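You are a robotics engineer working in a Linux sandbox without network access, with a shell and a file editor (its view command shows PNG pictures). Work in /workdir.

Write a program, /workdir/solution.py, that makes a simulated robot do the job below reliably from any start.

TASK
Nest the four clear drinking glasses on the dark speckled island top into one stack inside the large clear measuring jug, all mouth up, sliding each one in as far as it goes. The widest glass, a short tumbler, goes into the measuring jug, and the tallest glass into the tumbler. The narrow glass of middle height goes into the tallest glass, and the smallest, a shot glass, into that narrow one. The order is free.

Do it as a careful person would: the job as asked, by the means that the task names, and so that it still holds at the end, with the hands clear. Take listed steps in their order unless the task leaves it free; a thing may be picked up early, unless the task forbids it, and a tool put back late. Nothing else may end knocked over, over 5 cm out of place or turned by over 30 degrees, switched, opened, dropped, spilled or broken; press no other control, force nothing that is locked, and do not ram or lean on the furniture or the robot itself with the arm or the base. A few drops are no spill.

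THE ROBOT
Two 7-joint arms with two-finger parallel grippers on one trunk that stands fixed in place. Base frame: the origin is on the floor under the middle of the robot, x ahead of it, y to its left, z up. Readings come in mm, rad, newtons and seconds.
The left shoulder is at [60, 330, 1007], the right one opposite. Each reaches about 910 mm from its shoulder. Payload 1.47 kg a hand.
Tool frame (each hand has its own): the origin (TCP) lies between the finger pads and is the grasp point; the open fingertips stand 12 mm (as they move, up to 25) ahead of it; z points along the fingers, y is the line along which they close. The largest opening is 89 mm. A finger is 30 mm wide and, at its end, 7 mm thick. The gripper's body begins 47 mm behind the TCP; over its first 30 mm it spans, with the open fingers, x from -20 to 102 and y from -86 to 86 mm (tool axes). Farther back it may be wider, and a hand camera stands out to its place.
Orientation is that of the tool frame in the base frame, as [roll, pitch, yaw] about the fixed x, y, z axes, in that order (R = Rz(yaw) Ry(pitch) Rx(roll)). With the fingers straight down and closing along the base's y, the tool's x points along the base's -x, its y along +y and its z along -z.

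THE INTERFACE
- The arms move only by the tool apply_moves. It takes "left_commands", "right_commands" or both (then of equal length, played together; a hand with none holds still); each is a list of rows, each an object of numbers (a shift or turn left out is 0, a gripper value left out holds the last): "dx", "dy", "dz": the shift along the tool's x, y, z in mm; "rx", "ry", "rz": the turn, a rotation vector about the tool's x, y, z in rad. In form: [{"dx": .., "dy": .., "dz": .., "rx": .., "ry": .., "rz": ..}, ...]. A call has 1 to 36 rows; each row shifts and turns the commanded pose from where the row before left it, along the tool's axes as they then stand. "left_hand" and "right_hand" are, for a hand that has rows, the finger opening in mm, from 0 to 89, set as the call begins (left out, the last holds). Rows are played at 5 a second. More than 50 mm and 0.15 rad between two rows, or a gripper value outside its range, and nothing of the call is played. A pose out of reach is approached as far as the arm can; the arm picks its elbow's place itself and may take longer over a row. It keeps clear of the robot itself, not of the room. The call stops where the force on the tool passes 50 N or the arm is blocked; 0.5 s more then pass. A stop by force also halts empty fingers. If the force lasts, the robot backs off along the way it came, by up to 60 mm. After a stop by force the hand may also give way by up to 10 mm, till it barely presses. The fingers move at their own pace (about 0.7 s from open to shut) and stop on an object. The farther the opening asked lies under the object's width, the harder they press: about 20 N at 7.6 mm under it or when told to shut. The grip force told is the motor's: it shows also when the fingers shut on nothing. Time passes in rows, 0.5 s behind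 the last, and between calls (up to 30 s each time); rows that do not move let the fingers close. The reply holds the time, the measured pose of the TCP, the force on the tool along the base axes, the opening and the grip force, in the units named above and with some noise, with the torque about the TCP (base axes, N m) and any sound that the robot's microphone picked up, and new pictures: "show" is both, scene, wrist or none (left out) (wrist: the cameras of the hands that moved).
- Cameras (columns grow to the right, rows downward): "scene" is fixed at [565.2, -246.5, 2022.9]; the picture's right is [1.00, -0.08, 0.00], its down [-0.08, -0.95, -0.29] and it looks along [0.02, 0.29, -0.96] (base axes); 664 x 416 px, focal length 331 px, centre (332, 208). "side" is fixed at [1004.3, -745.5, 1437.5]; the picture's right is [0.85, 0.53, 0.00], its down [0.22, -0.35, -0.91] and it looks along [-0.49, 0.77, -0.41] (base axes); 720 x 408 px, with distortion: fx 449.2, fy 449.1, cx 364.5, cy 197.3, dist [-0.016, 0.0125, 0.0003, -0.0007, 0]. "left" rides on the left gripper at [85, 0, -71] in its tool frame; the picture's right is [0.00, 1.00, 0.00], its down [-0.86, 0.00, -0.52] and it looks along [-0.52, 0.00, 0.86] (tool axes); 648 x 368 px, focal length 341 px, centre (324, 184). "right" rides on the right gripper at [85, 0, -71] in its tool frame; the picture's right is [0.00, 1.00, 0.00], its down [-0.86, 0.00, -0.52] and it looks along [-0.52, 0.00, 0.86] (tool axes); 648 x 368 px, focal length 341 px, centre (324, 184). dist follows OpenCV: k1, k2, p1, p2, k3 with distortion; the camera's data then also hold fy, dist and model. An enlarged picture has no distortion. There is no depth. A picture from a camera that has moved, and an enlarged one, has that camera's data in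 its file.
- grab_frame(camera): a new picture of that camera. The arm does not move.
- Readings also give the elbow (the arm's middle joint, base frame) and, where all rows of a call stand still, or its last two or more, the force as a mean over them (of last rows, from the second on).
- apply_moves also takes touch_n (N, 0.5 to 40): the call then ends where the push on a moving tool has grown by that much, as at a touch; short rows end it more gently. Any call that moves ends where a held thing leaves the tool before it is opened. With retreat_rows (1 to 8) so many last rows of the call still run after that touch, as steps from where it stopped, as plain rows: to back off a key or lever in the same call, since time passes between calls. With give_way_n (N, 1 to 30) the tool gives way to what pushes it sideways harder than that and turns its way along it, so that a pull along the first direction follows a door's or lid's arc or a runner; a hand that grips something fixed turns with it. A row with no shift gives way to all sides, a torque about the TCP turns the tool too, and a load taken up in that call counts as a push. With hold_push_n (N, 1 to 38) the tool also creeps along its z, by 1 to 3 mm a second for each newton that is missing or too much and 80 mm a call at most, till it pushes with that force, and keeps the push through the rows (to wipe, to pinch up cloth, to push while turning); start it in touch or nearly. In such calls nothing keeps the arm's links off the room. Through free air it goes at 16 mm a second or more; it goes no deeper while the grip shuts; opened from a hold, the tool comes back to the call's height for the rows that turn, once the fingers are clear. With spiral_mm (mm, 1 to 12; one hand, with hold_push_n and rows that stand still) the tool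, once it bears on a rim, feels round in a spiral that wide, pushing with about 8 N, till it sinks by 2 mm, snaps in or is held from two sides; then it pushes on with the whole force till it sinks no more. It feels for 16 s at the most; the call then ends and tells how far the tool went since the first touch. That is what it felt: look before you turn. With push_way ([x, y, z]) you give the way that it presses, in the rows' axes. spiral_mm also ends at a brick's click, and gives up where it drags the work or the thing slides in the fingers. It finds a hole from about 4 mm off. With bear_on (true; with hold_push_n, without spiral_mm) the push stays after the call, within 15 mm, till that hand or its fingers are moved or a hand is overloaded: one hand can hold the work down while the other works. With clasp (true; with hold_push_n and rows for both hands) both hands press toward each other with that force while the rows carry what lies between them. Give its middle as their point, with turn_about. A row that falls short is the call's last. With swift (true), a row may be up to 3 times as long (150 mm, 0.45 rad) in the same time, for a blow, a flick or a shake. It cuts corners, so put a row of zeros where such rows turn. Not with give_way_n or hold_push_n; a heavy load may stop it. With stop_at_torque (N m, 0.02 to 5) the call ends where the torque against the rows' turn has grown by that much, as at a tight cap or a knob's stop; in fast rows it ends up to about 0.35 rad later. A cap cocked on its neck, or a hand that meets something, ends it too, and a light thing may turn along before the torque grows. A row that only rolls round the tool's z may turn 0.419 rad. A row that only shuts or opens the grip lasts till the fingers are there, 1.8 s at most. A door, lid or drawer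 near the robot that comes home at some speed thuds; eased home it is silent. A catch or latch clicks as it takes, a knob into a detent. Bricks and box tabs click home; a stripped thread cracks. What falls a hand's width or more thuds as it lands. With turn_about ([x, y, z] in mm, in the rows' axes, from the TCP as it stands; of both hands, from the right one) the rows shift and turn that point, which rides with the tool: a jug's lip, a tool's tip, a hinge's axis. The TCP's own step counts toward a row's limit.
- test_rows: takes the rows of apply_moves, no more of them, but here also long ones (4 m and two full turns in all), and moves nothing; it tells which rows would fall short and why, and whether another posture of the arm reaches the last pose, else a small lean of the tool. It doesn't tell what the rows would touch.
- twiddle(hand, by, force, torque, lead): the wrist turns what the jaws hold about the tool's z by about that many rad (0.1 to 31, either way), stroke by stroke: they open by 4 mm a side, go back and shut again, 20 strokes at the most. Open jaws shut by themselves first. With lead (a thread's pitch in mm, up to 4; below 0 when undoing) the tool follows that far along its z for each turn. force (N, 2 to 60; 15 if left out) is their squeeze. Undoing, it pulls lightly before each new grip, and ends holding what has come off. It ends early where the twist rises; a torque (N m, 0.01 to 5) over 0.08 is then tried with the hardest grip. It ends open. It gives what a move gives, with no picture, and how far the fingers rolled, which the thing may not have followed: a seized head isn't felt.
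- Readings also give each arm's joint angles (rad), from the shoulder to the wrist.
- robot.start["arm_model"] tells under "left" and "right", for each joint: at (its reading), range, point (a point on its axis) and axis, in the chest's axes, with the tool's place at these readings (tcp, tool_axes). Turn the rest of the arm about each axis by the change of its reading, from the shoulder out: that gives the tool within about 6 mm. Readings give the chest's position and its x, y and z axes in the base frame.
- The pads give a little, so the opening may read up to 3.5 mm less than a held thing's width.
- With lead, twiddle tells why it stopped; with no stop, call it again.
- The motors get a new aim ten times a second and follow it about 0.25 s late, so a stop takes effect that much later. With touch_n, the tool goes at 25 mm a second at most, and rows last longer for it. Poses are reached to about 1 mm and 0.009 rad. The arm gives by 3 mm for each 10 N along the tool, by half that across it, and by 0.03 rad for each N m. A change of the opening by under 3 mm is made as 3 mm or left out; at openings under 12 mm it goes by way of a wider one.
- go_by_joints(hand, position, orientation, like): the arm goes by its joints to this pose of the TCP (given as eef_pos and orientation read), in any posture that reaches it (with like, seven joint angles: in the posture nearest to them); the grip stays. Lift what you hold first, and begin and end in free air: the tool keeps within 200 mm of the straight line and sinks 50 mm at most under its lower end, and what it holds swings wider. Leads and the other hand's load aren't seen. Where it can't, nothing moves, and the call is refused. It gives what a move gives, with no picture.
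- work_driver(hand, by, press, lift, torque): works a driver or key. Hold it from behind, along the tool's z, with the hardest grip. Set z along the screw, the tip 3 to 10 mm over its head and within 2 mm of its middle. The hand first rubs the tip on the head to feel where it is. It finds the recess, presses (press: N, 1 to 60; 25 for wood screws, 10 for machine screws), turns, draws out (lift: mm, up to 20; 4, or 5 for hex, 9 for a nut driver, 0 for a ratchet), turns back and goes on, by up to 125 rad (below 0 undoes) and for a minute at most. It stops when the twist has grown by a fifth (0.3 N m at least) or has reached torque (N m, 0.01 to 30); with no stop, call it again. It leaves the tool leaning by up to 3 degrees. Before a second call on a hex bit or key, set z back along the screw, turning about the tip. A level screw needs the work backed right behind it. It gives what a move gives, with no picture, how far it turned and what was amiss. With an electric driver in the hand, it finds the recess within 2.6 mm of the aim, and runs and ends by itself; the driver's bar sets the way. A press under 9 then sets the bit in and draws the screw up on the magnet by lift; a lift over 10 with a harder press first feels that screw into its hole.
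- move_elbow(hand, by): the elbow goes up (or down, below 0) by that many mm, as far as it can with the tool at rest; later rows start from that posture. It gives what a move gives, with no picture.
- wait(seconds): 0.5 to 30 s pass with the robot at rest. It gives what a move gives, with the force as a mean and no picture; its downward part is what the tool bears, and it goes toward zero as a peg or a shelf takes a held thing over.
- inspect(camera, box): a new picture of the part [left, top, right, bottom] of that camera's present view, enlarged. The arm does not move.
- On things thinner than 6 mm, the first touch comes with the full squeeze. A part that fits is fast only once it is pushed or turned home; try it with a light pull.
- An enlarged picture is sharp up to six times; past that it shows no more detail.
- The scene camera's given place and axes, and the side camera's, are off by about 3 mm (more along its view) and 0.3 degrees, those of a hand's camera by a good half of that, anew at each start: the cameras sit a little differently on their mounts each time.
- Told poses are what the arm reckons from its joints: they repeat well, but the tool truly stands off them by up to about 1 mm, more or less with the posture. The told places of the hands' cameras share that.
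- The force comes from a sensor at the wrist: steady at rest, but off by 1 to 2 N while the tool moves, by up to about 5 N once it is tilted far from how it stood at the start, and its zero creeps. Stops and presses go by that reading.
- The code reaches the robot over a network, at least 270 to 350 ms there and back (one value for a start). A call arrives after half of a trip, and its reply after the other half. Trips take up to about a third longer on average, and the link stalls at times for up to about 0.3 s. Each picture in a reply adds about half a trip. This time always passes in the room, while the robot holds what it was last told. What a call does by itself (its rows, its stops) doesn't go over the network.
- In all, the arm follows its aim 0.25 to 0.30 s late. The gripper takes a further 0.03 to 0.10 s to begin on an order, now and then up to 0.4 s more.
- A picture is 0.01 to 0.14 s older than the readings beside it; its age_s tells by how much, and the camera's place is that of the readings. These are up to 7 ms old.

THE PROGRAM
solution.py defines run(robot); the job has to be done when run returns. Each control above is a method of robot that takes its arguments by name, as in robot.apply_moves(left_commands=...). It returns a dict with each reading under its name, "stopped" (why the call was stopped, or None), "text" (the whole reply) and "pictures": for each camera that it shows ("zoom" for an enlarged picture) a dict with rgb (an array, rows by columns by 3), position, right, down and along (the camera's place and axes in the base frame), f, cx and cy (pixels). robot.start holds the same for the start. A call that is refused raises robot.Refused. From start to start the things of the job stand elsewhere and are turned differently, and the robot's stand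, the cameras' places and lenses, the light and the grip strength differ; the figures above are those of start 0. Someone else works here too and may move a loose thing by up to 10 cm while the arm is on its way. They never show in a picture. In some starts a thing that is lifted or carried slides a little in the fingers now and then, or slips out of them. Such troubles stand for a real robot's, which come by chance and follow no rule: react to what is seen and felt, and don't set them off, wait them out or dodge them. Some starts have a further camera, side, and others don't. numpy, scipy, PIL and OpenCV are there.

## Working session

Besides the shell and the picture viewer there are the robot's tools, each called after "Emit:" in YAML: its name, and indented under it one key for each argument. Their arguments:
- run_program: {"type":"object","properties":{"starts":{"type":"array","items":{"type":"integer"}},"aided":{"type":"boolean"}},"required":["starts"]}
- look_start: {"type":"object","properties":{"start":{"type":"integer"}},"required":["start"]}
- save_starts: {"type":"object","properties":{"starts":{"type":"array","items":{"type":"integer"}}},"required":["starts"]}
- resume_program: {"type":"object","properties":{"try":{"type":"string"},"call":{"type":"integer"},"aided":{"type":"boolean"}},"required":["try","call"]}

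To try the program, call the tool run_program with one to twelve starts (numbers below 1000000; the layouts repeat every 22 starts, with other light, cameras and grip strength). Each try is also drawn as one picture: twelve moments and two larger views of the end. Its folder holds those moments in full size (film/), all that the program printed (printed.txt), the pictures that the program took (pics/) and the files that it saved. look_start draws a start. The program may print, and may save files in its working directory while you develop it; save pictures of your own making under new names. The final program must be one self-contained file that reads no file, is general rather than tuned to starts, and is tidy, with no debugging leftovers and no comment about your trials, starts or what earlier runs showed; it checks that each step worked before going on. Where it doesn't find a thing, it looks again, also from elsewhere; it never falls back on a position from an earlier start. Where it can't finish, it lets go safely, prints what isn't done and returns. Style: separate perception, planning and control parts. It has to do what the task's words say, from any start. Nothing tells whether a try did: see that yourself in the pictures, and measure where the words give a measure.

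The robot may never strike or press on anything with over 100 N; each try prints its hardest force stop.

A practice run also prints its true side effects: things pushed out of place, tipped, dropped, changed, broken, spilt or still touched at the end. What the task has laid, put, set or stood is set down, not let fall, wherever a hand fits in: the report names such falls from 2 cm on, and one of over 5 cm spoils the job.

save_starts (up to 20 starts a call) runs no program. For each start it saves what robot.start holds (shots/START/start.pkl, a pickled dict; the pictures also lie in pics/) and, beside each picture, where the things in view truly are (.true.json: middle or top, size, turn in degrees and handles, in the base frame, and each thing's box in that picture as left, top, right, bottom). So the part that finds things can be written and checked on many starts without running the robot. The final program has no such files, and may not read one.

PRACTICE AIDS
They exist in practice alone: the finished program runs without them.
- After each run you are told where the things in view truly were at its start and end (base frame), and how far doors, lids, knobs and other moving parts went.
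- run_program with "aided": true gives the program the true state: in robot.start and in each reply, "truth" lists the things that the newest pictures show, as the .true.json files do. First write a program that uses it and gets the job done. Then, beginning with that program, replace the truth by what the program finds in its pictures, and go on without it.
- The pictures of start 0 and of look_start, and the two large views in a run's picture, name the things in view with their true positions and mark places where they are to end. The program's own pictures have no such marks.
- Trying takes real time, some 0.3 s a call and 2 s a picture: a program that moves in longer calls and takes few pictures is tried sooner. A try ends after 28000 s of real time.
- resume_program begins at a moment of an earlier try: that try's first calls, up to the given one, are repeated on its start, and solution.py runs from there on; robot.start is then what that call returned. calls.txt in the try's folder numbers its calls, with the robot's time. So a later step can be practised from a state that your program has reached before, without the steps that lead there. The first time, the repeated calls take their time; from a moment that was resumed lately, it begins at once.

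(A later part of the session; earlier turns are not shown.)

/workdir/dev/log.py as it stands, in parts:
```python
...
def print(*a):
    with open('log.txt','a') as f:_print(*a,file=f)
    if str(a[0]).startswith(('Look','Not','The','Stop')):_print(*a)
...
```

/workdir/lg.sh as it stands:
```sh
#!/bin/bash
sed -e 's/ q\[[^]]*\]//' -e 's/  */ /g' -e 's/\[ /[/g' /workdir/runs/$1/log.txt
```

Emit:
run_program:
  starts: [4400,5501,6602,7703,8804,9905,11006,12107,13208,14309,15410]

```text
start 4400: the program ran to its end; ended at 393 s after 182 calls; force stops 0; side effects: none; picture: runs/030_start4400/film.png
truly, at the start (base frame, mm): tumbler middle [513.0, 159.0, 950.0], turned 97.0 degrees; measuring jug top [895.0, 61.0, 904.0], turned 33.0 degrees; tall glass middle [626.0, -320.0, 970.0], turned -148.0 degrees; tumbler top [513.0, 159.0, 908.0], turned 97.0 degrees; cider glass middle [565.0, 404.0, 955.0], turned 106.0 degrees; tall glass top [626.0, -320.0, 908.0], turned -148.0 degrees; tot glass middle [911.0, -86.0, 938.0], turned -109.0 degrees; cider glass top [565.0, 404.0, 908.0], turned 106.0 degrees
truly, at the end (base frame, mm): tumbler middle [877.0, 72.0, 954.0], turned 100.0 degrees; measuring jug top [868.0, 76.0, 904.0], turned 36.0 degrees; tall glass middle [878.0, 72.0, 989.0], turned -116.0 degrees; tumbler top [877.0, 72.0, 912.0], turned 100.0 degrees; cider glass middle [878.0, 72.0, 997.0], turned 99.0 degrees; tall glass top [877.0, 72.0, 927.0], turned -116.0 degrees; tot glass middle [878.0, 71.0, 1020.0], turned -80.0 degrees; cider glass top [878.0, 72.0, 950.0], turned 99.0 degrees
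truly, parts that move: string drawer slides from 0 (shut) to 257 (open) mm: 0 at the start, 0 to 0 on the way, 0 at the end; baking spoon drawer slides from 0 (shut) to 257 (open) mm: 0 at the start, 0 to 0 on the way, 0 at the end; napkin drawer slides from 0 (shut) to 257 (open) mm: 0 at the start, 0 to 0 on the way, 0 at the end

start 5501: the program ran to its end; ended at 306 s after 137 calls; force stops 0; side effects: none; picture: runs/030_start5501/film.png
truly, at the start (base frame, mm): tumbler middle [580.0, -28.0, 950.0], turned -94.0 degrees; measuring jug top [799.0, 55.0, 904.0], turned 172.0 degrees; tall glass middle [726.0, -231.0, 970.0], turned 132.0 degrees; tumbler top [580.0, -28.0, 908.0], turned -94.0 degrees; cider glass middle [579.0, 393.0, 955.0], turned -29.0 degrees; tall glass top [726.0, -231.0, 908.0], turned 132.0 degrees; tot glass middle [863.0, -167.0, 938.0], turned -149.0 degrees; cider glass top [579.0, 393.0, 908.0], turned -29.0 degrees
truly, at the end (base frame, mm): tumbler middle [804.0, 46.0, 954.0], turned -84.0 degrees; measuring jug top [800.0, 53.0, 904.0], turned 172.0 degrees; tall glass middle [803.0, 45.0, 990.0], turned 151.0 degrees; tumbler top [804.0, 46.0, 912.0], turned -84.0 degrees; cider glass middle [803.0, 45.0, 996.0], turned -61.0 degrees; tall glass top [804.0, 46.0, 928.0], turned 151.0 degrees; tot glass middle [803.0, 45.0, 1020.0], turned -133.0 degrees; cider glass top [804.0, 45.0, 949.0], turned -61.0 degrees
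truly, parts that move: string drawer slides from 0 (shut) to 257 (open) mm: 0 at the start, 0 to 0 on the way, 0 at the end; baking spoon drawer slides from 0 (shut) to 257 (open) mm: 0 at the start, 0 to 0 on the way, 0 at the end; napkin drawer slides from 0 (shut) to 257 (open) mm: 0 at the start, 0 to 0 on the way, 0 at the end

start 6602: the program ran to its end; ended at 296 s after 138 calls; force stops 0; side effects: none; picture: runs/030_start6602/film.png
truly, at the start (base frame, mm): tumbler middle [578.0, 78.0, 950.0], turned 100.0 degrees; measuring jug top [782.0, 43.0, 904.0], turned -20.0 degrees; tall glass middle [738.0, -254.0, 970.0], turned 84.0 degrees; tumbler top [578.0, 78.0, 908.0], turned 100.0 degrees; cider glass middle [636.0, 531.0, 955.0], turned 180.0 degrees; tall glass top [738.0, -254.0, 908.0], turned 84.0 degrees; tot glass middle [773.0, -109.0, 938.0], turned -144.0 degrees; cider glass top [636.0, 531.0, 908.0], turned 180.0 degrees
truly, at the end (base frame, mm): tumbler middle [786.0, 45.0, 954.0], turned 110.0 degrees; measuring jug top [783.0, 41.0, 904.0], turned -22.0 degrees; tall glass middle [787.0, 44.0, 989.0], turned 105.0 degrees; tumbler top [786.0, 45.0, 912.0], turned 110.0 degrees; cider glass middle [788.0, 44.0, 996.0], turned 137.0 degrees; tall glass top [786.0, 45.0, 927.0], turned 105.0 degrees; tot glass middle [788.0, 44.0, 1020.0], turned -114.0 degrees; cider glass top [787.0, 45.0, 949.0], turned 137.0 degrees
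truly, parts that move: string drawer slides from 0 (shut) to 257 (open) mm: 0 at the start, 0 to 0 on the way, 0 at the end; baking spoon drawer slides from 0 (shut) to 257 (open) mm: 0 at the start, 0 to 0 on the way, 0 at the end; napkin drawer slides from 0 (shut) to 257 (open) mm: 0 at the start, 0 to 0 on the way, 0 at the end

start 7703: the program ran to its end; ended at 475 s after 233 calls; force stops 0; side effects: none; picture: runs/030_start7703/film.png
truly, at the start (base frame, mm): tumbler middle [516.0, 269.0, 950.0], turned -111.0 degrees; measuring jug top [612.0, 0.0, 904.0], turned 0.0 degrees; tall glass middle [537.0, -252.0, 970.0], turned -14.0 degrees; tumbler top [516.0, 269.0, 908.0], turned -111.0 degrees; cider glass middle [542.0, 486.0, 955.0], turned 176.0 degrees; tall glass top [537.0, -252.0, 908.0], turned -14.0 degrees; tot glass middle [727.0, -110.0, 938.0], turned -19.0 degrees; cider glass top [542.0, 486.0, 908.0], turned 176.0 degrees; measuring jug middle [627.0, 0.0, 972.0], turned 0.0 degrees
truly, at the end (base frame, mm): tumbler middle [614.0, -1.0, 954.0], turned -139.0 degrees; measuring jug top [612.0, 1.0, 904.0], turned -1.0 degrees; tall glass middle [613.0, -1.0, 989.0], turned -116.0 degrees; tumbler top [614.0, -1.0, 912.0], turned -139.0 degrees; cider glass middle [613.0, -1.0, 997.0], turned 133.0 degrees; tall glass top [614.0, -1.0, 927.0], turned -116.0 degrees; tot glass middle [613.0, -1.0, 1021.0], turned -12.0 degrees; cider glass top [613.0, -1.0, 950.0], turned 133.0 degrees
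truly, parts that move: string drawer slides from 0 (shut) to 257 (open) mm: 0 at the start, 0 to 0 on the way, 0 at the end; baking spoon drawer slides from 0 (shut) to 257 (open) mm: 0 at the start, 0 to 0 on the way, 0 at the end; pepper mill top turns from 0 (shut) to 360 (open) degrees: -0 at the start, -0 to -0 on the way, -0 at the end; napkin drawer slides from 0 (shut) to 257 (open) mm: 0 at the start, 0 to 0 on the way, 0 at the end
Looking again: stopped in row 6 (right hand): the held thing left the tool; the commanded pose is now the measured one.

start 8804: the program ran to its end; ended at 322 s after 152 calls; force stops 0; side effects: none; picture: runs/030_start8804/film.png
truly, at the start (base frame, mm): tumbler middle [528.0, 75.0, 950.0], turned -174.0 degrees; measuring jug top [862.0, -37.0, 904.0], turned 137.0 degrees; tall glass middle [513.0, -231.0, 970.0], turned -46.0 degrees; tumbler top [528.0, 75.0, 908.0], turned -174.0 degrees; cider glass middle [503.0, 483.0, 955.0], turned 78.0 degrees; tall glass top [513.0, -231.0, 908.0], turned -46.0 degrees; tot glass middle [736.0, -173.0, 938.0], turned 72.0 degrees; cider glass top [503.0, 483.0, 908.0], turned 78.0 degrees
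truly, at the end (base frame, mm): tumbler middle [873.0, -30.0, 954.0], turned 164.0 degrees; measuring jug top [861.0, -38.0, 904.0], turned 136.0 degrees; tall glass middle [874.0, -32.0, 989.0], turned -49.0 degrees; tumbler top [873.0, -30.0, 912.0], turned 164.0 degrees; cider glass middle [874.0, -32.0, 997.0], turned -8.0 degrees; tall glass top [873.0, -30.0, 927.0], turned -49.0 degrees; tot glass middle [874.0, -33.0, 1020.0], turned 101.0 degrees; cider glass top [874.0, -31.0, 950.0], turned -8.0 degrees
truly, parts that move: string drawer slides from 0 (shut) to 257 (open) mm: 0 at the start, 0 to 0 on the way, 0 at the end; baking spoon drawer slides from 0 (shut) to 257 (open) mm: 0 at the start, 0 to 0 on the way, 0 at the end

start 9905: the program ran to its end; ended at 448 s after 210 calls; force stops 0; side effects: none; picture: runs/030_start9905/film.png
truly, at the start (base frame, mm): tumbler middle [620.0, 53.0, 950.0], turned -70.0 degrees; measuring jug top [789.0, -196.0, 904.0], turned 95.0 degrees; tall glass middle [727.0, -327.0, 970.0], turned 130.0 degrees; tumbler top [620.0, 53.0, 908.0], turned -70.0 degrees; cider glass middle [647.0, 311.0, 955.0], turned 108.0 degrees; tall glass top [727.0, -327.0, 908.0], turned 130.0 degrees; tot glass middle [896.0, -100.0, 938.0], turned -173.0 degrees; cider glass top [647.0, 311.0, 908.0], turned 108.0 degrees
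truly, at the end (base frame, mm): tumbler middle [787.0, -185.0, 954.0], turned -94.0 degrees; measuring jug top [782.0, -190.0, 904.0], turned 93.0 degrees; tall glass middle [787.0, -185.0, 989.0], turned 142.0 degrees; tumbler top [787.0, -185.0, 912.0], turned -94.0 degrees; cider glass middle [787.0, -185.0, 997.0], turned 75.0 degrees; tall glass top [787.0, -185.0, 927.0], turned 142.0 degrees; tot glass middle [787.0, -185.0, 1020.0], turned -141.0 degrees; cider glass top [787.0, -185.0, 950.0], turned 75.0 degrees
truly, parts that move: string drawer slides from 0 (shut) to 257 (open) mm: 0 at the start, 0 to 0 on the way, 0 at the end; baking spoon drawer slides from 0 (shut) to 257 (open) mm: 0 at the start, 0 to 0 on the way, 0 at the end; napkin drawer slides from 0 (shut) to 257 (open) mm: 0 at the start, 0 to 0 on the way, 0 at the end
Looking again: the shot glass is not where it should be.

start 11006: the program ran to its end; ended at 264 s after 124 calls; force stops 0; side effects: none; picture: runs/030_start11006/film.png
truly, at the start (base frame, mm): tumbler middle [550.0, 117.0, 950.0], turned 88.0 degrees; measuring jug top [745.0, 109.0, 904.0], turned -10.0 degrees; tall glass middle [556.0, -4.0, 970.0], turned -133.0 degrees; tumbler top [550.0, 117.0, 908.0], turned 88.0 degrees; cider glass middle [536.0, 326.0, 955.0], turned 103.0 degrees; tall glass top [556.0, -4.0, 908.0], turned -133.0 degrees; tot glass middle [893.0, -15.0, 938.0], turned 44.0 degrees; cider glass top [536.0, 326.0, 908.0], turned 103.0 degrees
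truly, at the end (base frame, mm): tumbler middle [744.0, 108.0, 954.0], turned 90.0 degrees; measuring jug top [745.0, 109.0, 904.0], turned -10.0 degrees; tall glass middle [744.0, 108.0, 989.0], turned -118.0 degrees; tumbler top [744.0, 108.0, 912.0], turned 90.0 degrees; cider glass middle [744.0, 108.0, 996.0], turned 93.0 degrees; tall glass top [744.0, 108.0, 927.0], turned -118.0 degrees; tot glass middle [744.0, 108.0, 1019.0], turned 59.0 degrees; cider glass top [744.0, 108.0, 949.0], turned 93.0 degrees
truly, parts that move: string drawer slides from 0 (shut) to 257 (open) mm: 0 at the start, 0 to 0 on the way, 0 at the end; baking spoon drawer slides from 0 (shut) to 257 (open) mm: 0 at the start, 0 to 0 on the way, 0 at the end

start 12107: the program ran to its end; ended at 626 s after 288 calls; force stops 0; side effects: none; picture: runs/030_start12107/film.png
truly, at the start (base frame, mm): tumbler middle [526.0, 297.0, 950.0], turned 151.0 degrees; measuring jug top [753.0, 3.0, 904.0], turned -43.0 degrees; tall glass middle [512.0, -42.0, 970.0], turned 160.0 degrees; tumbler top [526.0, 297.0, 908.0], turned 151.0 degrees; cider glass middle [690.0, 478.0, 955.0], turned -96.0 degrees; tall glass top [512.0, -42.0, 908.0], turned 160.0 degrees; tot glass middle [947.0, -196.0, 938.0], turned 66.0 degrees; cider glass top [690.0, 478.0, 908.0], turned -96.0 degrees
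truly, at the end (base frame, mm): tumbler middle [755.0, 7.0, 954.0], turned 130.0 degrees; measuring jug top [755.0, 11.0, 904.0], turned -42.0 degrees; tall glass middle [755.0, 8.0, 989.0], turned 169.0 degrees; tumbler top [755.0, 7.0, 912.0], turned 130.0 degrees; cider glass middle [755.0, 8.0, 997.0], turned -150.0 degrees; tall glass top [755.0, 8.0, 927.0], turned 169.0 degrees; tot glass middle [755.0, 8.0, 1020.0], turned 101.0 degrees; cider glass top [755.0, 8.0, 949.0], turned -150.0 degrees
truly, parts that move: string drawer slides from 0 (shut) to 257 (open) mm: 0 at the start, 0 to 0 on the way, 0 at the end; pepper mill top turns from 0 (shut) to 360 (open) degrees: -0 at the start, -0 to -0 on the way, -0 at the end
Looking again: stopped in row 7 (left hand): the held thing left the tool; the commanded pose is now the measured one.
Looking again: stopped in row 6 (right hand): the held thing left the tool; the commanded pose is now the measured one.

start 13208: the program ran to its end; ended at 349 s after 166 calls; force stops 0; side effects: none; picture: runs/030_start13208/film.png
truly, at the start (base frame, mm): tumbler middle [685.0, 92.0, 950.0], turned 150.0 degrees; measuring jug top [848.0, -14.0, 904.0], turned -117.0 degrees; tall glass middle [542.0, -40.0, 970.0], turned -84.0 degrees; tumbler top [685.0, 92.0, 908.0], turned 150.0 degrees; cider glass middle [598.0, 545.0, 955.0], turned 29.0 degrees; tall glass top [542.0, -40.0, 908.0], turned -84.0 degrees; tot glass middle [747.0, -184.0, 938.0], turned 174.0 degrees; cider glass top [598.0, 545.0, 908.0], turned 29.0 degrees
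truly, at the end (base frame, mm): tumbler middle [854.0, -18.0, 954.0], turned 148.0 degrees; tall glass middle [855.0, -19.0, 989.0], turned -94.0 degrees; tumbler top [854.0, -18.0, 912.0], turned 148.0 degrees; cider glass middle [855.0, -19.0, 996.0], turned -24.0 degrees; tot glass middle [855.0, -19.0, 1020.0], turned -133.0 degrees; cider glass top [855.0, -18.0, 949.0], turned -24.0 degrees
truly, parts that move: string drawer slides from 0 (shut) to 257 (open) mm: 0 at the start, 0 to 0 on the way, 0 at the end; napkin drawer slides from 0 (shut) to 257 (open) mm: 0 at the start, 0 to 0 on the way, 0 at the end; baking spoon drawer slides from 0 (shut) to 257 (open) mm: 0 at the start, 0 to 0 on the way, 0 at the end
Looking again: stopped in row 5 (right hand): the held thing left the tool; the commanded pose is now the measured one.

start 14309: the program ran to its end; ended at 421 s after 200 calls; force stops 0; side effects: none; picture: runs/030_start14309/film.png
truly, at the start (base frame, mm): tumbler middle [607.0, 164.0, 950.0], turned 170.0 degrees; measuring jug top [735.0, -171.0, 904.0], turned 0.0 degrees; tall glass middle [553.0, -386.0, 970.0], turned -59.0 degrees; tumbler top [607.0, 164.0, 908.0], turned 170.0 degrees; cider glass middle [538.0, 368.0, 955.0], turned -78.0 degrees; tall glass top [553.0, -386.0, 908.0], turned -59.0 degrees; tot glass middle [920.0, -196.0, 938.0], turned 122.0 degrees; cider glass top [538.0, 368.0, 908.0], turned -78.0 degrees
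truly, at the end (base frame, mm): tumbler middle [723.0, -166.0, 954.0], turned 143.0 degrees; measuring jug top [731.0, -164.0, 904.0], turned 2.0 degrees; tall glass middle [723.0, -167.0, 989.0], turned -39.0 degrees; tumbler top [723.0, -166.0, 912.0], turned 143.0 degrees; cider glass middle [723.0, -167.0, 996.0], turned -115.0 degrees; tall glass top [723.0, -166.0, 927.0], turned -39.0 degrees; tot glass middle [722.0, -167.0, 1020.0], turned 139.0 degrees; cider glass top [723.0, -166.0, 949.0], turned -115.0 degrees
truly, parts that move: string drawer slides from 0 (shut) to 257 (open) mm: 0 at the start, 0 to 0 on the way, 0 at the end; baking spoon drawer slides from 0 (shut) to 257 (open) mm: 0 at the start, 0 to 0 on the way, 0 at the end; napkin drawer slides from 0 (shut) to 257 (open) mm: 0 at the start, 0 to 0 on the way, 0 at the end

start 15410: the program ran to its end; ended at 465 s after 216 calls; force stops 0; side effects: tot glass tipped; picture: runs/030_start15410/film.png
truly, at the start (base frame, mm): tumbler middle [567.0, 211.0, 950.0], turned 67.0 degrees; measuring jug top [676.0, 0.0, 904.0], turned 0.0 degrees; tall glass middle [779.0, -146.0, 970.0], turned -43.0 degrees; tumbler top [567.0, 211.0, 908.0], turned 67.0 degrees; cider glass middle [660.0, 403.0, 955.0], turned 156.0 degrees; tall glass top [779.0, -146.0, 908.0], turned -43.0 degrees; tot glass middle [893.0, -60.0, 938.0], turned -105.0 degrees; cider glass top [660.0, 403.0, 908.0], turned 156.0 degrees; measuring jug middle [691.0, 0.0, 972.0], turned 0.0 degrees
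truly, at the end (base frame, mm): tumbler middle [678.0, 1.0, 954.0], turned 48.0 degrees; measuring jug top [676.0, 0.0, 904.0], turned 0.0 degrees; tall glass middle [677.0, 1.0, 990.0], turned -30.0 degrees; tumbler top [678.0, 1.0, 912.0], turned 48.0 degrees; cider glass middle [677.0, 1.0, 998.0], turned 146.0 degrees; tall glass top [678.0, 1.0, 928.0], turned -30.0 degrees; tot glass middle [895.0, -114.0, 922.0], turned -168.0 degrees; cider glass top [677.0, 1.0, 951.0], turned 146.0 degrees
Looking again: stopped in row 6 (right hand): the held thing left the tool; the commanded pose is now the measured one.
Stopping: no safe move is left.
Not done: the shot glass is not in the narrow glass.
```

Emit:
run_program:
  starts: [16511,17612,18713,19814,20915,22016,23117,24218,25319,26420,27521]

```text
start 16511: the program ran to its end; ended at 296 s after 140 calls; force stops 0; side effects: none; picture: runs/031_start16511/film.png
truly, at the start (base frame, mm): tumbler middle [539.0, 135.0, 950.0], turned 13.0 degrees; measuring jug top [610.0, 0.0, 904.0], turned 0.0 degrees; tall glass middle [610.0, -353.0, 970.0], turned -5.0 degrees; tumbler top [539.0, 135.0, 908.0], turned 13.0 degrees; cider glass middle [528.0, 285.0, 955.0], turned 156.0 degrees; tall glass top [610.0, -353.0, 908.0], turned -5.0 degrees; tot glass middle [811.0, -63.0, 938.0], turned -162.0 degrees; cider glass top [528.0, 285.0, 908.0], turned 156.0 degrees; measuring jug middle [625.0, 0.0, 972.0], turned 0.0 degrees
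truly, at the end (base frame, mm): tumbler middle [609.0, 1.0, 954.0], turned 3.0 degrees; measuring jug top [609.0, 1.0, 904.0], turned -1.0 degrees; tall glass middle [609.0, 1.0, 989.0], turned 29.0 degrees; tumbler top [609.0, 1.0, 912.0], turned 3.0 degrees; cider glass middle [609.0, 0.0, 996.0], turned 133.0 degrees; tall glass top [609.0, 1.0, 927.0], turned 29.0 degrees; tot glass middle [610.0, 0.0, 1020.0], turned -157.0 degrees; cider glass top [609.0, 1.0, 949.0], turned 133.0 degrees
truly, parts that move: string drawer slides from 0 (shut) to 257 (open) mm: 0 at the start, 0 to 0 on the way, 0 at the end; baking spoon drawer slides from 0 (shut) to 257 (open) mm: 0 at the start, 0 to 0 on the way, 0 at the end

start 17612: the program ran to its end; ended at 288 s after 134 calls; force stops 0; side effects: none; picture: runs/031_start17612/film.png
truly, at the start (base frame, mm): tumbler middle [535.0, -10.0, 950.0], turned 76.0 degrees; measuring jug top [770.0, 61.0, 904.0], turned 178.0 degrees; tall glass middle [524.0, -332.0, 970.0], turned -119.0 degrees; tumbler top [535.0, -10.0, 908.0], turned 76.0 degrees; cider glass middle [586.0, 487.0, 955.0], turned -180.0 degrees; tall glass top [524.0, -332.0, 908.0], turned -119.0 degrees; tot glass middle [855.0, -145.0, 938.0], turned -157.0 degrees; cider glass top [586.0, 487.0, 908.0], turned -180.0 degrees
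truly, at the end (base frame, mm): tumbler middle [774.0, 60.0, 954.0], turned 115.0 degrees; measuring jug top [771.0, 60.0, 904.0], turned 177.0 degrees; tall glass middle [774.0, 60.0, 989.0], turned -85.0 degrees; tumbler top [774.0, 60.0, 912.0], turned 115.0 degrees; cider glass middle [774.0, 60.0, 997.0], turned 137.0 degrees; tall glass top [774.0, 60.0, 927.0], turned -85.0 degrees; tot glass middle [774.0, 60.0, 1020.0], turned -151.0 degrees; cider glass top [774.0, 60.0, 950.0], turned 137.0 degrees
truly, parts that move: string drawer slides from 0 (shut) to 257 (open) mm: 0 at the start, 0 to 0 on the way, 0 at the end; baking spoon drawer slides from 0 (shut) to 257 (open) mm: 0 at the start, 0 to 0 on the way, 0 at the end; napkin drawer slides from 0 (shut) to 257 (open) mm: 0 at the start, 0 to 0 on the way, 0 at the end

start 18713: the program ran to its end; ended at 338 s after 167 calls; force stops 0; side effects: none; picture: runs/031_start18713/film.png
truly, at the start (base frame, mm): tumbler middle [592.0, 190.0, 950.0], turned -29.0 degrees; measuring jug top [789.0, 67.0, 904.0], turned 0.0 degrees; tall glass middle [605.0, 12.0, 970.0], turned -40.0 degrees; tumbler top [592.0, 190.0, 908.0], turned -29.0 degrees; cider glass middle [559.0, 333.0, 955.0], turned -80.0 degrees; tall glass top [605.0, 12.0, 908.0], turned -40.0 degrees; tot glass middle [886.0, -142.0, 938.0], turned 53.0 degrees; cider glass top [559.0, 333.0, 908.0], turned -80.0 degrees
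truly, at the end (base frame, mm): tumbler middle [791.0, 63.0, 954.0], turned -28.0 degrees; measuring jug top [789.0, 66.0, 904.0], turned 0.0 degrees; tall glass middle [791.0, 63.0, 989.0], turned -28.0 degrees; tumbler top [791.0, 63.0, 912.0], turned -28.0 degrees; cider glass middle [791.0, 63.0, 996.0], turned -95.0 degrees; tall glass top [791.0, 63.0, 927.0], turned -28.0 degrees; tot glass middle [791.0, 64.0, 1020.0], turned 48.0 degrees; cider glass top [791.0, 63.0, 949.0], turned -95.0 degrees
truly, parts that move: string drawer slides from 0 (shut) to 257 (open) mm: 0 at the start, 0 to 0 on the way, 0 at the end; napkin drawer slides from 0 (shut) to 257 (open) mm: 0 at the start, 0 to 0 on the way, 0 at the end
Looking again: stopped in row 7 (left hand): the held thing left the tool; the commanded pose is now the measured one.

start 19814: the program ran to its end; ended at 251 s after 125 calls; force stops 0; side effects: none; picture: runs/031_start19814/film.png
truly, at the start (base frame, mm): tumbler middle [578.0, -292.0, 950.0], turned -174.0 degrees; measuring jug top [550.0, -491.0, 904.0], turned 117.0 degrees; tall glass middle [221.0, -675.0, 970.0], turned 3.0 degrees; tumbler top [578.0, -292.0, 908.0], turned -174.0 degrees; cider glass middle [791.0, -123.0, 955.0], turned 168.0 degrees; tall glass top [221.0, -675.0, 908.0], turned 3.0 degrees; tot glass middle [438.0, -613.0, 938.0], turned 113.0 degrees; cider glass top [791.0, -123.0, 908.0], turned 168.0 degrees; measuring jug middle [544.0, -478.0, 972.0], turned 117.0 degrees
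truly, at the end (base frame, mm): tumbler middle [549.0, -491.0, 954.0], turned 170.0 degrees; measuring jug top [550.0, -491.0, 904.0], turned 117.0 degrees; tall glass middle [549.0, -492.0, 989.0], turned 50.0 degrees; tumbler top [549.0, -491.0, 912.0], turned 170.0 degrees; cider glass middle [550.0, -492.0, 997.0], turned -170.0 degrees; tall glass top [549.0, -491.0, 927.0], turned 50.0 degrees; tot glass middle [550.0, -492.0, 1020.0], turned 118.0 degrees; cider glass top [549.0, -491.0, 950.0], turned -170.0 degrees; measuring jug middle [543.0, -478.0, 972.0], turned 117.0 degrees
truly, parts that move: string drawer slides from 0 (shut) to 257 (open) mm: 0 at the start, 0 to 0 on the way, 0 at the end; baking spoon drawer slides from 0 (shut) to 257 (open) mm: 0 at the start, 0 to 0 on the way, 0 at the end; napkin drawer slides from 0 (shut) to 257 (open) mm: 0 at the start, 0 to 0 on the way, 0 at the end

start 20915: the program ran to its end; ended at 347 s after 161 calls; force stops 0; side effects: none; picture: runs/031_start20915/film.png
truly, at the start (base frame, mm): tumbler middle [638.0, 112.0, 950.0], turned -5.0 degrees; measuring jug top [843.0, -62.0, 904.0], turned 86.0 degrees; tall glass middle [713.0, -167.0, 970.0], turned 61.0 degrees; tumbler top [638.0, 112.0, 908.0], turned -5.0 degrees; cider glass middle [604.0, 383.0, 955.0], turned -3.0 degrees; tall glass top [713.0, -167.0, 908.0], turned 61.0 degrees; tot glass middle [800.0, -230.0, 938.0], turned 180.0 degrees; cider glass top [604.0, 383.0, 908.0], turned -3.0 degrees
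truly, at the end (base frame, mm): tumbler middle [852.0, -59.0, 954.0], turned -22.0 degrees; measuring jug top [843.0, -62.0, 904.0], turned 85.0 degrees; tall glass middle [852.0, -59.0, 989.0], turned 63.0 degrees; tumbler top [852.0, -59.0, 912.0], turned -22.0 degrees; cider glass middle [852.0, -59.0, 996.0], turned -43.0 degrees; tall glass top [852.0, -59.0, 927.0], turned 63.0 degrees; tot glass middle [852.0, -59.0, 1020.0], turned 175.0 degrees; cider glass top [852.0, -59.0, 949.0], turned -43.0 degrees
truly, parts that move: string drawer slides from 0 (shut) to 257 (open) mm: 0 at the start, 0 to 0 on the way, 0 at the end; baking spoon drawer slides from 0 (shut) to 257 (open) mm: 0 at the start, 0 to 0 on the way, 0 at the end; napkin drawer slides from 0 (shut) to 257 (open) mm: 0 at the start, 0 to 0 on the way, 0 at the end
Looking again: stopped in row 6 (right hand): the held thing left the tool; the commanded pose is now the measured one.

start 22016: the program ran to its end; ended at 267 s after 128 calls; force stops 0; side effects: none; picture: runs/031_start22016/film.png
truly, at the start (base frame, mm): tumbler middle [520.0, 180.0, 950.0], turned 125.0 degrees; measuring jug top [719.0, 38.0, 904.0], turned 63.0 degrees; tall glass middle [547.0, -301.0, 970.0], turned -100.0 degrees; tumbler top [520.0, 180.0, 908.0], turned 125.0 degrees; cider glass middle [634.0, 223.0, 955.0], turned -24.0 degrees; tall glass top [547.0, -301.0, 908.0], turned -100.0 degrees; tot glass middle [739.0, -119.0, 938.0], turned -5.0 degrees; cider glass top [634.0, 223.0, 908.0], turned -24.0 degrees
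truly, at the end (base frame, mm): tumbler middle [717.0, 39.0, 954.0], turned 117.0 degrees; measuring jug top [716.0, 40.0, 904.0], turned 59.0 degrees; tall glass middle [717.0, 39.0, 989.0], turned -71.0 degrees; tumbler top [717.0, 39.0, 912.0], turned 117.0 degrees; cider glass middle [717.0, 39.0, 996.0], turned -37.0 degrees; tall glass top [717.0, 39.0, 927.0], turned -71.0 degrees; tot glass middle [717.0, 39.0, 1020.0], turned -2.0 degrees; cider glass top [717.0, 39.0, 949.0], turned -37.0 degrees
truly, parts that move: string drawer slides from 0 (shut) to 257 (open) mm: 0 at the start, 0 to 0 on the way, 0 at the end; baking spoon drawer slides from 0 (shut) to 257 (open) mm: 0 at the start, 0 to 0 on the way, 0 at the end

start 23117: the program ran to its end; ended at 313 s after 143 calls; force stops 0; side effects: none; picture: runs/031_start23117/film.png
truly, at the start (base frame, mm): tumbler middle [625.0, 102.0, 950.0], turned 177.0 degrees; measuring jug top [813.0, -89.0, 904.0], turned -60.0 degrees; tall glass middle [539.0, 4.0, 970.0], turned 7.0 degrees; tumbler top [625.0, 102.0, 908.0], turned 177.0 degrees; cider glass middle [540.0, 503.0, 955.0], turned 112.0 degrees; tall glass top [539.0, 4.0, 908.0], turned 7.0 degrees; tot glass middle [670.0, -200.0, 938.0], turned 180.0 degrees; cider glass top [540.0, 503.0, 908.0], turned 112.0 degrees
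truly, at the end (base frame, mm): tumbler middle [810.0, -90.0, 954.0], turned -176.0 degrees; measuring jug top [813.0, -89.0, 904.0], turned -59.0 degrees; tall glass middle [810.0, -90.0, 988.0], turned -10.0 degrees; tumbler top [810.0, -90.0, 912.0], turned -176.0 degrees; cider glass middle [810.0, -90.0, 995.0], turned 61.0 degrees; tall glass top [810.0, -90.0, 926.0], turned -10.0 degrees; tot glass middle [810.0, -90.0, 1019.0], turned 169.0 degrees; cider glass top [810.0, -90.0, 948.0], turned 61.0 degrees
truly, parts that move: string drawer slides from 0 (shut) to 257 (open) mm: 0 at the start, 0 to 0 on the way, 0 at the end; napkin drawer slides from 0 (shut) to 257 (open) mm: 0 at the start, 0 to 0 on the way, 0 at the end; baking spoon drawer slides from 0 (shut) to 257 (open) mm: 0 at the start, 0 to 0 on the way, 0 at the end

start 24218: the program ran to its end; ended at 304 s after 143 calls; force stops 0; side effects: none; picture: runs/031_start24218/film.png
truly, at the start (base frame, mm): tumbler middle [602.0, 302.0, 950.0], turned -178.0 degrees; measuring jug top [772.0, 65.0, 904.0], turned -55.0 degrees; tall glass middle [514.0, -309.0, 970.0], turned 118.0 degrees; tumbler top [602.0, 302.0, 908.0], turned -178.0 degrees; cider glass middle [510.0, 566.0, 955.0], turned 28.0 degrees; tall glass top [514.0, -309.0, 908.0], turned 118.0 degrees; tot glass middle [845.0, -125.0, 938.0], turned 24.0 degrees; cider glass top [510.0, 566.0, 908.0], turned 28.0 degrees
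truly, at the end (base frame, mm): tumbler middle [775.0, 66.0, 954.0], turned 161.0 degrees; measuring jug top [772.0, 65.0, 904.0], turned -55.0 degrees; tall glass middle [774.0, 66.0, 989.0], turned 152.0 degrees; tumbler top [775.0, 66.0, 912.0], turned 161.0 degrees; cider glass middle [774.0, 66.0, 996.0], turned -22.0 degrees; tall glass top [775.0, 66.0, 927.0], turned 152.0 degrees; tot glass middle [774.0, 65.0, 1020.0], turned 51.0 degrees; cider glass top [775.0, 66.0, 949.0], turned -22.0 degrees

start 25319: the program ran to its end; ended at 301 s after 142 calls; force stops 0; side effects: none; picture: runs/031_start25319/film.png
truly, at the start (base frame, mm): tumbler middle [513.0, -7.0, 950.0], turned 115.0 degrees; measuring jug top [723.0, -45.0, 904.0], turned 15.0 degrees; tall glass middle [548.0, -329.0, 970.0], turned 133.0 degrees; tumbler top [513.0, -7.0, 908.0], turned 115.0 degrees; cider glass middle [606.0, 459.0, 955.0], turned -27.0 degrees; tall glass top [548.0, -329.0, 908.0], turned 133.0 degrees; tot glass middle [905.0, -129.0, 938.0], turned -113.0 degrees; cider glass top [606.0, 459.0, 908.0], turned -27.0 degrees
truly, at the end (base frame, mm): tumbler middle [722.0, -46.0, 954.0], turned 102.0 degrees; measuring jug top [723.0, -45.0, 904.0], turned 16.0 degrees; tall glass middle [722.0, -46.0, 989.0], turned 156.0 degrees; tumbler top [722.0, -46.0, 912.0], turned 102.0 degrees; cider glass middle [722.0, -46.0, 996.0], turned -63.0 degrees; tall glass top [722.0, -46.0, 927.0], turned 156.0 degrees; tot glass middle [722.0, -46.0, 1020.0], turned -133.0 degrees; cider glass top [722.0, -46.0, 949.0], turned -63.0 degrees
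truly, parts that move: string drawer slides from 0 (shut) to 257 (open) mm: 0 at the start, 0 to 0 on the way, 0 at the end; baking spoon drawer slides from 0 (shut) to 257 (open) mm: 0 at the start, 0 to 0 on the way, 0 at the end; napkin drawer slides from 0 (shut) to 257 (open) mm: 0 at the start, 0 to 0 on the way, 0 at the end

start 26420: the program ran to its end; ended at 269 s after 126 calls; force stops 0; side effects: none; picture: runs/031_start26420/film.png
truly, at the start (base frame, mm): tumbler middle [520.0, 93.0, 950.0], turned -102.0 degrees; measuring jug top [713.0, -131.0, 904.0], turned 26.0 degrees; tall glass middle [562.0, -38.0, 970.0], turned -120.0 degrees; tumbler top [520.0, 93.0, 908.0], turned -102.0 degrees; cider glass middle [603.0, 220.0, 955.0], turned 108.0 degrees; tall glass top [562.0, -38.0, 908.0], turned -120.0 degrees; tot glass middle [885.0, -187.0, 938.0], turned -157.0 degrees; cider glass top [603.0, 220.0, 908.0], turned 108.0 degrees
truly, at the end (base frame, mm): tumbler middle [713.0, -132.0, 954.0], turned -134.0 degrees; measuring jug top [713.0, -131.0, 904.0], turned 26.0 degrees; tall glass middle [713.0, -132.0, 989.0], turned -129.0 degrees; tumbler top [713.0, -132.0, 912.0], turned -134.0 degrees; cider glass middle [714.0, -132.0, 997.0], turned 88.0 degrees; tall glass top [713.0, -132.0, 927.0], turned -129.0 degrees; tot glass middle [714.0, -132.0, 1020.0], turned -165.0 degrees; cider glass top [713.0, -132.0, 950.0], turned 88.0 degrees

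start 27521: the program ran to its end; ended at 343 s after 174 calls; force stops 0; side effects: none; picture: runs/031_start27521/film.png
truly, at the start (base frame, mm): tumbler middle [523.0, -63.0, 950.0], turned 8.0 degrees; measuring jug top [745.0, -67.0, 904.0], turned -1.0 degrees; tall glass middle [644.0, -204.0, 970.0], turned 36.0 degrees; tumbler top [523.0, -63.0, 908.0], turned 8.0 degrees; cider glass middle [523.0, 389.0, 955.0], turned 31.0 degrees; tall glass top [644.0, -204.0, 908.0], turned 36.0 degrees; tot glass middle [902.0, -153.0, 938.0], turned -145.0 degrees; cider glass top [523.0, 389.0, 908.0], turned 31.0 degrees
truly, at the end (base frame, mm): tumbler middle [748.0, -66.0, 954.0], turned 0.0 degrees; measuring jug top [745.0, -67.0, 904.0], turned -1.0 degrees; tall glass middle [748.0, -65.0, 988.0], turned 46.0 degrees; tumbler top [748.0, -66.0, 912.0], turned 0.0 degrees; cider glass middle [749.0, -65.0, 994.0], turned 13.0 degrees; tall glass top [748.0, -66.0, 926.0], turned 46.0 degrees; tot glass middle [749.0, -65.0, 1030.0], turned -157.0 degrees; cider glass top [748.0, -66.0, 947.0], turned 13.0 degrees
truly, parts that move: string drawer slides from 0 (shut) to 257 (open) mm: 0 at the start, 0 to 0 on the way, 0 at the end; napkin drawer slides from 0 (shut) to 257 (open) mm: 0 at the start, 0 to 0 on the way, 0 at the end
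```

```bash
cd /workdir && ls runs/031_start27521 runs/031_start27521/pics | tail -12; tail -18 runs/031_start27521/calls.txt | cut -c1-260; echo; tail -18 runs/031_start26420/calls.txt | cut -c1-200
```

```text
139_left.json
139_left.png
148_right.json
148_right.png
152_right.json
152_right.png
154_right.json
154_right.png
157_right.json
157_right.png
206_right.json
206_right.png
157 314.2 s apply_moves
158 316.0 s apply_moves
159 317.4 s apply_moves
160 320.2 s apply_moves
161 321.6 s apply_moves
162 322.6 s apply_moves
163 324.7 s apply_moves
164 325.9 s apply_moves
165 327.7 s apply_moves
166 329.1 s apply_moves
167 331.4 s apply_moves
168 332.8 s apply_moves
169 333.8 s apply_moves
170 335.4 s apply_moves
171 336.4 s apply_moves
172 337.6 s apply_moves
173 339.4 s apply_moves
174 342.7 s go_by_joints

109 234.6 s apply_moves
110 239.0 s apply_moves
111 242.1 s apply_moves
112 243.2 s apply_moves
113 245.4 s apply_moves
114 248.5 s apply_moves
115 251.6 s apply_moves
116 253.0 s apply_moves
117 254.4 s apply_moves
118 255.7 s apply_moves
119 257.4 s apply_moves
120 258.9 s apply_moves
121 260.0 s apply_moves
122 261.7 s apply_moves
123 262.8 s apply_moves
124 264.1 s apply_moves
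125 265.8 s apply_moves
126 269.0 s go_by_joints
```

```bash
cd /workdir && grep -h -o "\[shot glass now \[[^]]*\]\]" runs/02[0-7]*/log.txt | awk '{gsub(/[\[\]]/," "); if ($6>1010 && $6<1045) print $6, $7, $8}' | sort -n | uniq -c | awk '{printf "%s:z%s t%s y%s | ",$1,$2,$3,$4}'; echo; for r in $(grep -l "seat/rise" runs/02[1-3]*/log.txt | head -3); do d=$(basename $(dirname $r)); echo $d; ./lg.sh $d | awk '/^MOVE/{m=$0} m~/shot/' | grep "slide_in\|seat\|let_go\|nest" | cut -c1-150; done
```

```text
1:z1018 t0 y0 | 6:z1019 t0 y-1 | 1:z1019 t0 y-2 | 1:z1019 t0 y1 | 1:z1019 t0 y2 | 1:z1019 t1 y-2 | 1:z1019 t1 y0 | 2:z1019 t1 y1 | 2:z1020 t0 y-1 | 1:z1020 t0 y-2 | 7:z1020 t0 y0 | 2:z1020 t0 y1 | 2:z1020 t0 y2 | 3:z1020 t1 y-1 | 1:z1020 t1 y-2 | 1:z1020 t1 y0 | 4:z1020 t1 y1 | 1:z1020 t1 y2 | 1:z1033 t1 y-10 | 1:z1034 t1 y-11 | 1:z1035 t1 y-12 | 1:z1035 t1 y12 | 1:z1035 t1 y14 | 1:z1036 t0 y-15 | 1:z1036 t0 y-17 | 1:z1036 t0 y14 | 1:z1036 t1 y-15 | 3:z1036 t1 y14 | 1:z1037 t0 y-16 | 1:z1037 t0 y-18 | 2:z1037 t1 y-15 | 1:z1037 t1 y-17 | 1:z1037 t1 y-18 | 1:z1037 t1 y15 | 1:z1037 t1 y16 | 1:z1037 t2 y16 | 
021_start79
115 t252.4 nest/feel r [784.5 71.5 1098.9] gap 45.6/26 F[-0.9 0.9 -0.8] HELD [-1.6 -0.5 0.5] tilt 1
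116 t255.4 nest/feel r [784.2 71.4 1083.7] gap 45.2/26 F[-0.4 0.4 0.7] HELD [-1.8 -1.4 0.7] tilt 1 STOP touch
117 t256.9 let_go/set_gap r [784.8 72. 1084.1] gap 55.0/0 F[-0.4 0.9 -0.3] [shot glass now [790 73 1036 1 -15]]
118 t258.2 seat/set_gap r [784.8 71.9 1084.2] gap 57.7/0 F[-0.3 1.1 -0.3]
119 t259.3 seat/feel r [784.8 71.7 1088.9] gap 57.7/0 F[-0.9 0.9 -0.2]
120 t261.5 seat/set_gap r [784.9 71.7 1088.8] gap 45.6/16 F[-0.9 0.5 -0.2] HELD [-2.5 -1.4 -8.4] tilt 1
121 t262.8 seat/set_gap r [784.9 71.6 1088.7] gap 45.6/27 F[-0.8 0.7 -0.3] HELD [-2.5 -1.3 -8.3] tilt 1
122 t264.7 seat/rise r [784.8 71.9 1098.3] gap 45.6/27 F[-0.7 0.8 -1.3] HELD [-2.5 -1.6 -8.9] tilt 1
123 t266.2 nest/seat r [783.4 73.5 1096.7] gap 45.6/28 F[0.4 0.3 -1.2] HELD [-2.2 -1.6 -8.3] tilt 1
124 t268.5 seat/feel r [784.3 74. 1084.4] gap 45.6/28 F[-0.1 -0.3 -0.4] HELD [-2. -1.1 -9. ] tilt 1
125 t270.0 seat/set_gap r [783.9 75. 1084.6] gap 56.9/0 F[-0.5 0.9 -0.1] [shot glass now [790 73 1020 1 1]]
126 t271.1 seat/feel r [784. 74.9 1088.6] gap 56.9/0 F[-0.1 0.8 -0.2]
127 t272.6 seat/set_gap r [784.1 74.8 1088.2] gap 42.1/0 F[-0.1 0.9 -0.2]
128 t274.1 seat/set_gap r [784.1 74.8 1088.3] gap 56.9/0 F[0. 0.7 -0.2]
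021_start80
150 t323.7 nest/feel r [563.2 -494. 1098.8] gap 46.5/27 F[-0.4 -0.2 -1.5] HELD [-1.3 -0.7 0. ] tilt 1
151 t326.7 nest/feel r [563.2 -493.9 1084.6] gap 46.5/27 F[-0.3 0.1 0. ] HELD [-1.3 -0.8 -0.8] tilt 0 STOP touch
152 t328.2 let_go/set_gap r [563.2 -493.9 1084.5] gap 56.4/0 F[-0.4 -0.1 -0.2] [shot glass now [564 -495 1036 0 14]]
153 t329.5 seat/set_gap r [563.2 -493.9 1084.5] gap 56.4/0 F[-0.3 0. -0.3]
154 t330.7 seat/feel r [563.3 -493.8 1088.9] gap 56.4/0 F[-0.2 -0.1 -0.3]
155 t332.8 seat/set_gap r [563.2 -494. 1088.7] gap 46.5/17 F[-0.2 -0.2 -0.5] HELD [-1.3 -0.7 -7.9] tilt 1
156 t334.1 seat/set_gap r [563.2 -493.9 1088.5] gap 46.5/27 F[-0.3 0. -0.6] HELD [-1.3 -0.8 -8.7] tilt 0
157 t336.0 seat/rise r [563.1 -493.9 1098.2] gap 46.5/27 F[-0.4 -0.2 -1.6] HELD [-1.2 -0.8 -8.4] tilt 1
158 t337.6 nest/seat r [563.2 -494.9 1098.5] gap 46.5/27 F[-0.7 0.1 -1.3] HELD [-1.6 -1.1 -8.7] tilt 1
159 t340.1 seat/feel r [563.2 -494.8 1084.9] gap 46.5/27 F[-0.2 0.1 -1.5] HELD [-1.6 -0.2 -8.1] tilt 1
160 t341.7 seat/set_gap r [563.2 -494.8 1085. ] gap 56.4/0 F[-0.3 0.2 -0.4] [narrow glass now [564 -495 995 0 -5]] [shot glass now [564 -495 1019 0 -1
161 t342.8 seat/feel r [563.1 -495. 1089. ] gap 56.4/0 F[-0.3 0.3 -0.2]
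162 t344.3 seat/set_gap r [563.1 -495. 1088.9] gap 41.7/0 F[-0.4 0.3 -0.3]
163 t345.9 seat/set_gap r [563.1 -495. 1088.9] gap 56.4/0 F[-0.3 0.2 -0.2]
021_start81
114 t249.3 nest/feel r [840.5 -59.4 1098.1] gap 45.6/28 F[0.1 -0.3 -1.1] HELD [0.9 -1.5 0.3] tilt 0
115 t252.3 nest/feel r [840.5 -60. 1084.1] gap 45.6/28 F[-0.1 -0.3 0.5] HELD [1.1 -0.9 0.3] tilt 1 STOP touch
116 t253.7 let_go/set_gap r [840.4 -59.7 1084. ] gap 55.7/0 F[0. -0.1 -0.3] [shot glass now [849 -58 1037 1 -17]]
117 t255.0 seat/set_gap r [840.4 -59.7 1084. ] gap 55.7/0 F[-0.3 -0.1 -0.3]
118 t256.3 seat/set_gap r [840.4 -59.7 1084. ] gap 55.7/0 F[-0.2 -0.1 -0.3]
119 t257.6 seat/set_gap r [840.4 -59.7 1084. ] gap 55.7/0 F[-0.1 0. -0.2]
120 t258.8 seat/feel r [840.2 -59.1 1088.9] gap 55.7/0 F[-0.2 -0.4 -0.5]
121 t261.0 seat/set_gap r [840.3 -59.8 1089.1] gap 45.6/17 F[-0.1 -0.4 -0.5] HELD [1.2 -1.2 -7.7] tilt 1
122 t262.2 seat/set_gap r [840.3 -59.8 1089. ] gap 45.6/27 F[-0.1 -0.3 -0.6] HELD [2.1 -1.5 -7.6] tilt 1
123 t265.0 seat/rise r [839.8 -60. 1096.9] gap 45.6/28 F[-0.1 -0.2 -1.2] HELD [1.7 -1.2 -7.5] tilt 1
124 t267.5 nest/seat r [841.6 -61.3 1098.4] gap 45.6/28 F[-1.4 -1. -1.5] HELD [1.7 -1.6 -8. ] tilt 1
125 t270.1 seat/feel r [840.8 -62.2 1083.9] gap 45.6/28 F[-0.1 -0.3 -0.7] HELD [2.1 -0.7 -7.5] tilt 1
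126 t271.5 seat/set_gap r [840.7 -61.4 1084.2] gap 56.9/0 F[0.1 0.1 -0.1] [shot glass now [850 -58 1020 0 0]]
127 t272.6 seat/feel r [841. -61. 1089.2] gap 56.9/0 F[0. 0.1 -0.2]
128 t274.1 seat/set_gap r [841. -61.1 1089. ] gap 42.0/0 F[0. 0.2 -0.2]
129 t275.5 seat/set_gap r [841. -61. 1089.] gap 56.9/0 F[-0.1 0.2 -0.1]
```

```bash
cd /workdir && cp solution.py good_v6.py && cp -r src src_v6 && cat > solution.py <<'E'
def run(robot):
    s=robot.start
    print({k:s[k] for k in ('clock','right_eef_pos','right_orientation','right_finger_gap','right_grip_force','right_force','stopped')})
    r=robot.apply_moves(right_commands=[{}],show='both')
    for t in r['truth']:
        if 'centre' in t and 'glass' in t['name']:print(t['name'],t['centre'],t['yaw'],t['tilt'])
E
sed -n 146,158p runs/031_start27521/calls.txt | tr '\n' ' '
```

```text
146 297.2 s apply_moves 147 298.6 s apply_moves 148 299.6 s apply_moves 149 301.7 s apply_moves 150 302.9 s apply_moves 151 304.7 s apply_moves 152 306.1 s apply_moves 153 308.4 s apply_moves 154 309.8 s apply_moves 155 310.8 s apply_moves 156 313.0 s apply_moves 157 314.2 s apply_moves 158 316.0 s apply_moves 
```

Emit:
resume_program:
  try: "031_start27521"
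  call: 161
  aided: true

```text
start 27521: the program ran to its end; ended at 323 s after 1 calls; force stops 0; side effects: none; picture: runs/032_start27521/film.png
truly, at the start (base frame, mm): tumbler middle [523.0, -63.0, 950.0], turned 8.0 degrees; measuring jug top [745.0, -67.0, 904.0], turned -1.0 degrees; tall glass middle [644.0, -204.0, 970.0], turned 36.0 degrees; tumbler top [523.0, -63.0, 908.0], turned 8.0 degrees; cider glass middle [523.0, 389.0, 955.0], turned 31.0 degrees; tall glass top [644.0, -204.0, 908.0], turned 36.0 degrees; tot glass middle [902.0, -153.0, 938.0], turned -145.0 degrees; cider glass top [523.0, 389.0, 908.0], turned 31.0 degrees
truly, at the end (base frame, mm): tumbler middle [748.0, -66.0, 954.0], turned 0.0 degrees; measuring jug top [745.0, -67.0, 904.0], turned -1.0 degrees; tall glass middle [748.0, -65.0, 988.0], turned 46.0 degrees; tumbler top [748.0, -66.0, 912.0], turned 0.0 degrees; cider glass middle [748.0, -65.0, 994.0], turned 13.0 degrees; tall glass top [748.0, -66.0, 926.0], turned 46.0 degrees; tot glass middle [748.0, -64.0, 1028.0], turned -175.0 degrees; cider glass top [748.0, -66.0, 947.0], turned 13.0 degrees; measuring jug middle [760.0, -67.0, 972.0], turned -1.0 degrees; milk jug middle [744.0, 228.0, 960.0], turned -100.0 degrees; string drawer middle [648.0, 40.0, 743.0], slid to 0.0 (shut 0.0, open 257.0); soup bowl middle [918.0, 250.0, 930.0], turned 180.0 degrees; wire basket middle [925.0, -410.0, 952.0], turned 180.0 degrees
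truly, parts that move: string drawer slides from 0 (shut) to 257 (open) mm: 0 at the start, 0 to 0 on the way, 0 at the end; baking spoon drawer slides from 0 (shut) to 257 (open) mm: 0 at the start, 0 to 0 on the way, 0 at the end; napkin drawer slides from 0 (shut) to 257 (open) mm: 0 at the start, 0 to 0 on the way, 0 at the end
{'clock': 321.6, 'right_eef_pos': [742.8, -63.0, 1086.7], 'right_orientation': [3.134, -0.963, 0.063], 'right_finger_gap': 56.8, 'right_grip_force': 0.1, 'right_force': [0.0, -0.1, -0.1], 'stopped': None}
tall glass [748.0, -65.0, 988.0] 46.0 1
cider glass [748.0, -65.0, 994.0] 13.0 1
tot glass [748.0, -64.0, 1028.0] -175.0 0
```

Emit:
resume_program:
  try: "031_start27521"
  call: 166
  aided: true

```text
start 27521: the program ran to its end; ended at 331 s after 1 calls; force stops 0; side effects: tot glass is still touched; picture: runs/033_start27521/film.png
truly, at the start (base frame, mm): tumbler middle [523.0, -63.0, 950.0], turned 8.0 degrees; measuring jug top [745.0, -67.0, 904.0], turned -1.0 degrees; tall glass middle [644.0, -204.0, 970.0], turned 36.0 degrees; tumbler top [523.0, -63.0, 908.0], turned 8.0 degrees; cider glass middle [523.0, 389.0, 955.0], turned 31.0 degrees; tall glass top [644.0, -204.0, 908.0], turned 36.0 degrees; tot glass middle [902.0, -153.0, 938.0], turned -145.0 degrees; cider glass top [523.0, 389.0, 908.0], turned 31.0 degrees
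truly, at the end (base frame, mm): tumbler middle [748.0, -66.0, 954.0], turned 0.0 degrees; measuring jug top [745.0, -67.0, 904.0], turned -1.0 degrees; tall glass middle [748.0, -65.0, 988.0], turned 46.0 degrees; tumbler top [748.0, -66.0, 912.0], turned 0.0 degrees; cider glass middle [749.0, -65.0, 994.0], turned 13.0 degrees; tall glass top [748.0, -66.0, 926.0], turned 46.0 degrees; tot glass middle [749.0, -65.0, 1036.0], turned -157.0 degrees; measuring jug middle [760.0, -67.0, 972.0], turned -1.0 degrees; milk jug middle [744.0, 228.0, 960.0], turned -100.0 degrees; string drawer middle [648.0, 40.0, 743.0], slid to 0.0 (shut 0.0, open 257.0); soup bowl middle [918.0, 250.0, 930.0], turned 180.0 degrees; wire basket middle [925.0, -410.0, 952.0], turned 180.0 degrees
truly, parts that move: string drawer slides from 0 (shut) to 257 (open) mm: 0 at the start, 0 to 0 on the way, 0 at the end
{'clock': 329.1, 'right_eef_pos': [742.7, -64.9, 1097.5], 'right_orientation': [3.129, -0.967, 0.381], 'right_finger_gap': 45.5, 'right_grip_force': 27.4, 'right_force': [0.6, -0.2, -1.3], 'stopped': None}
tall glass [748.0, -65.0, 988.0] 46.0 1
cider glass [749.0, -65.0, 994.0] 13.0 1
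tot glass [749.0, -65.0, 1036.0] -157.0 1
```

```bash
cd /workdir && cp good_v6.py solution.py
```

```text
(no output)
```

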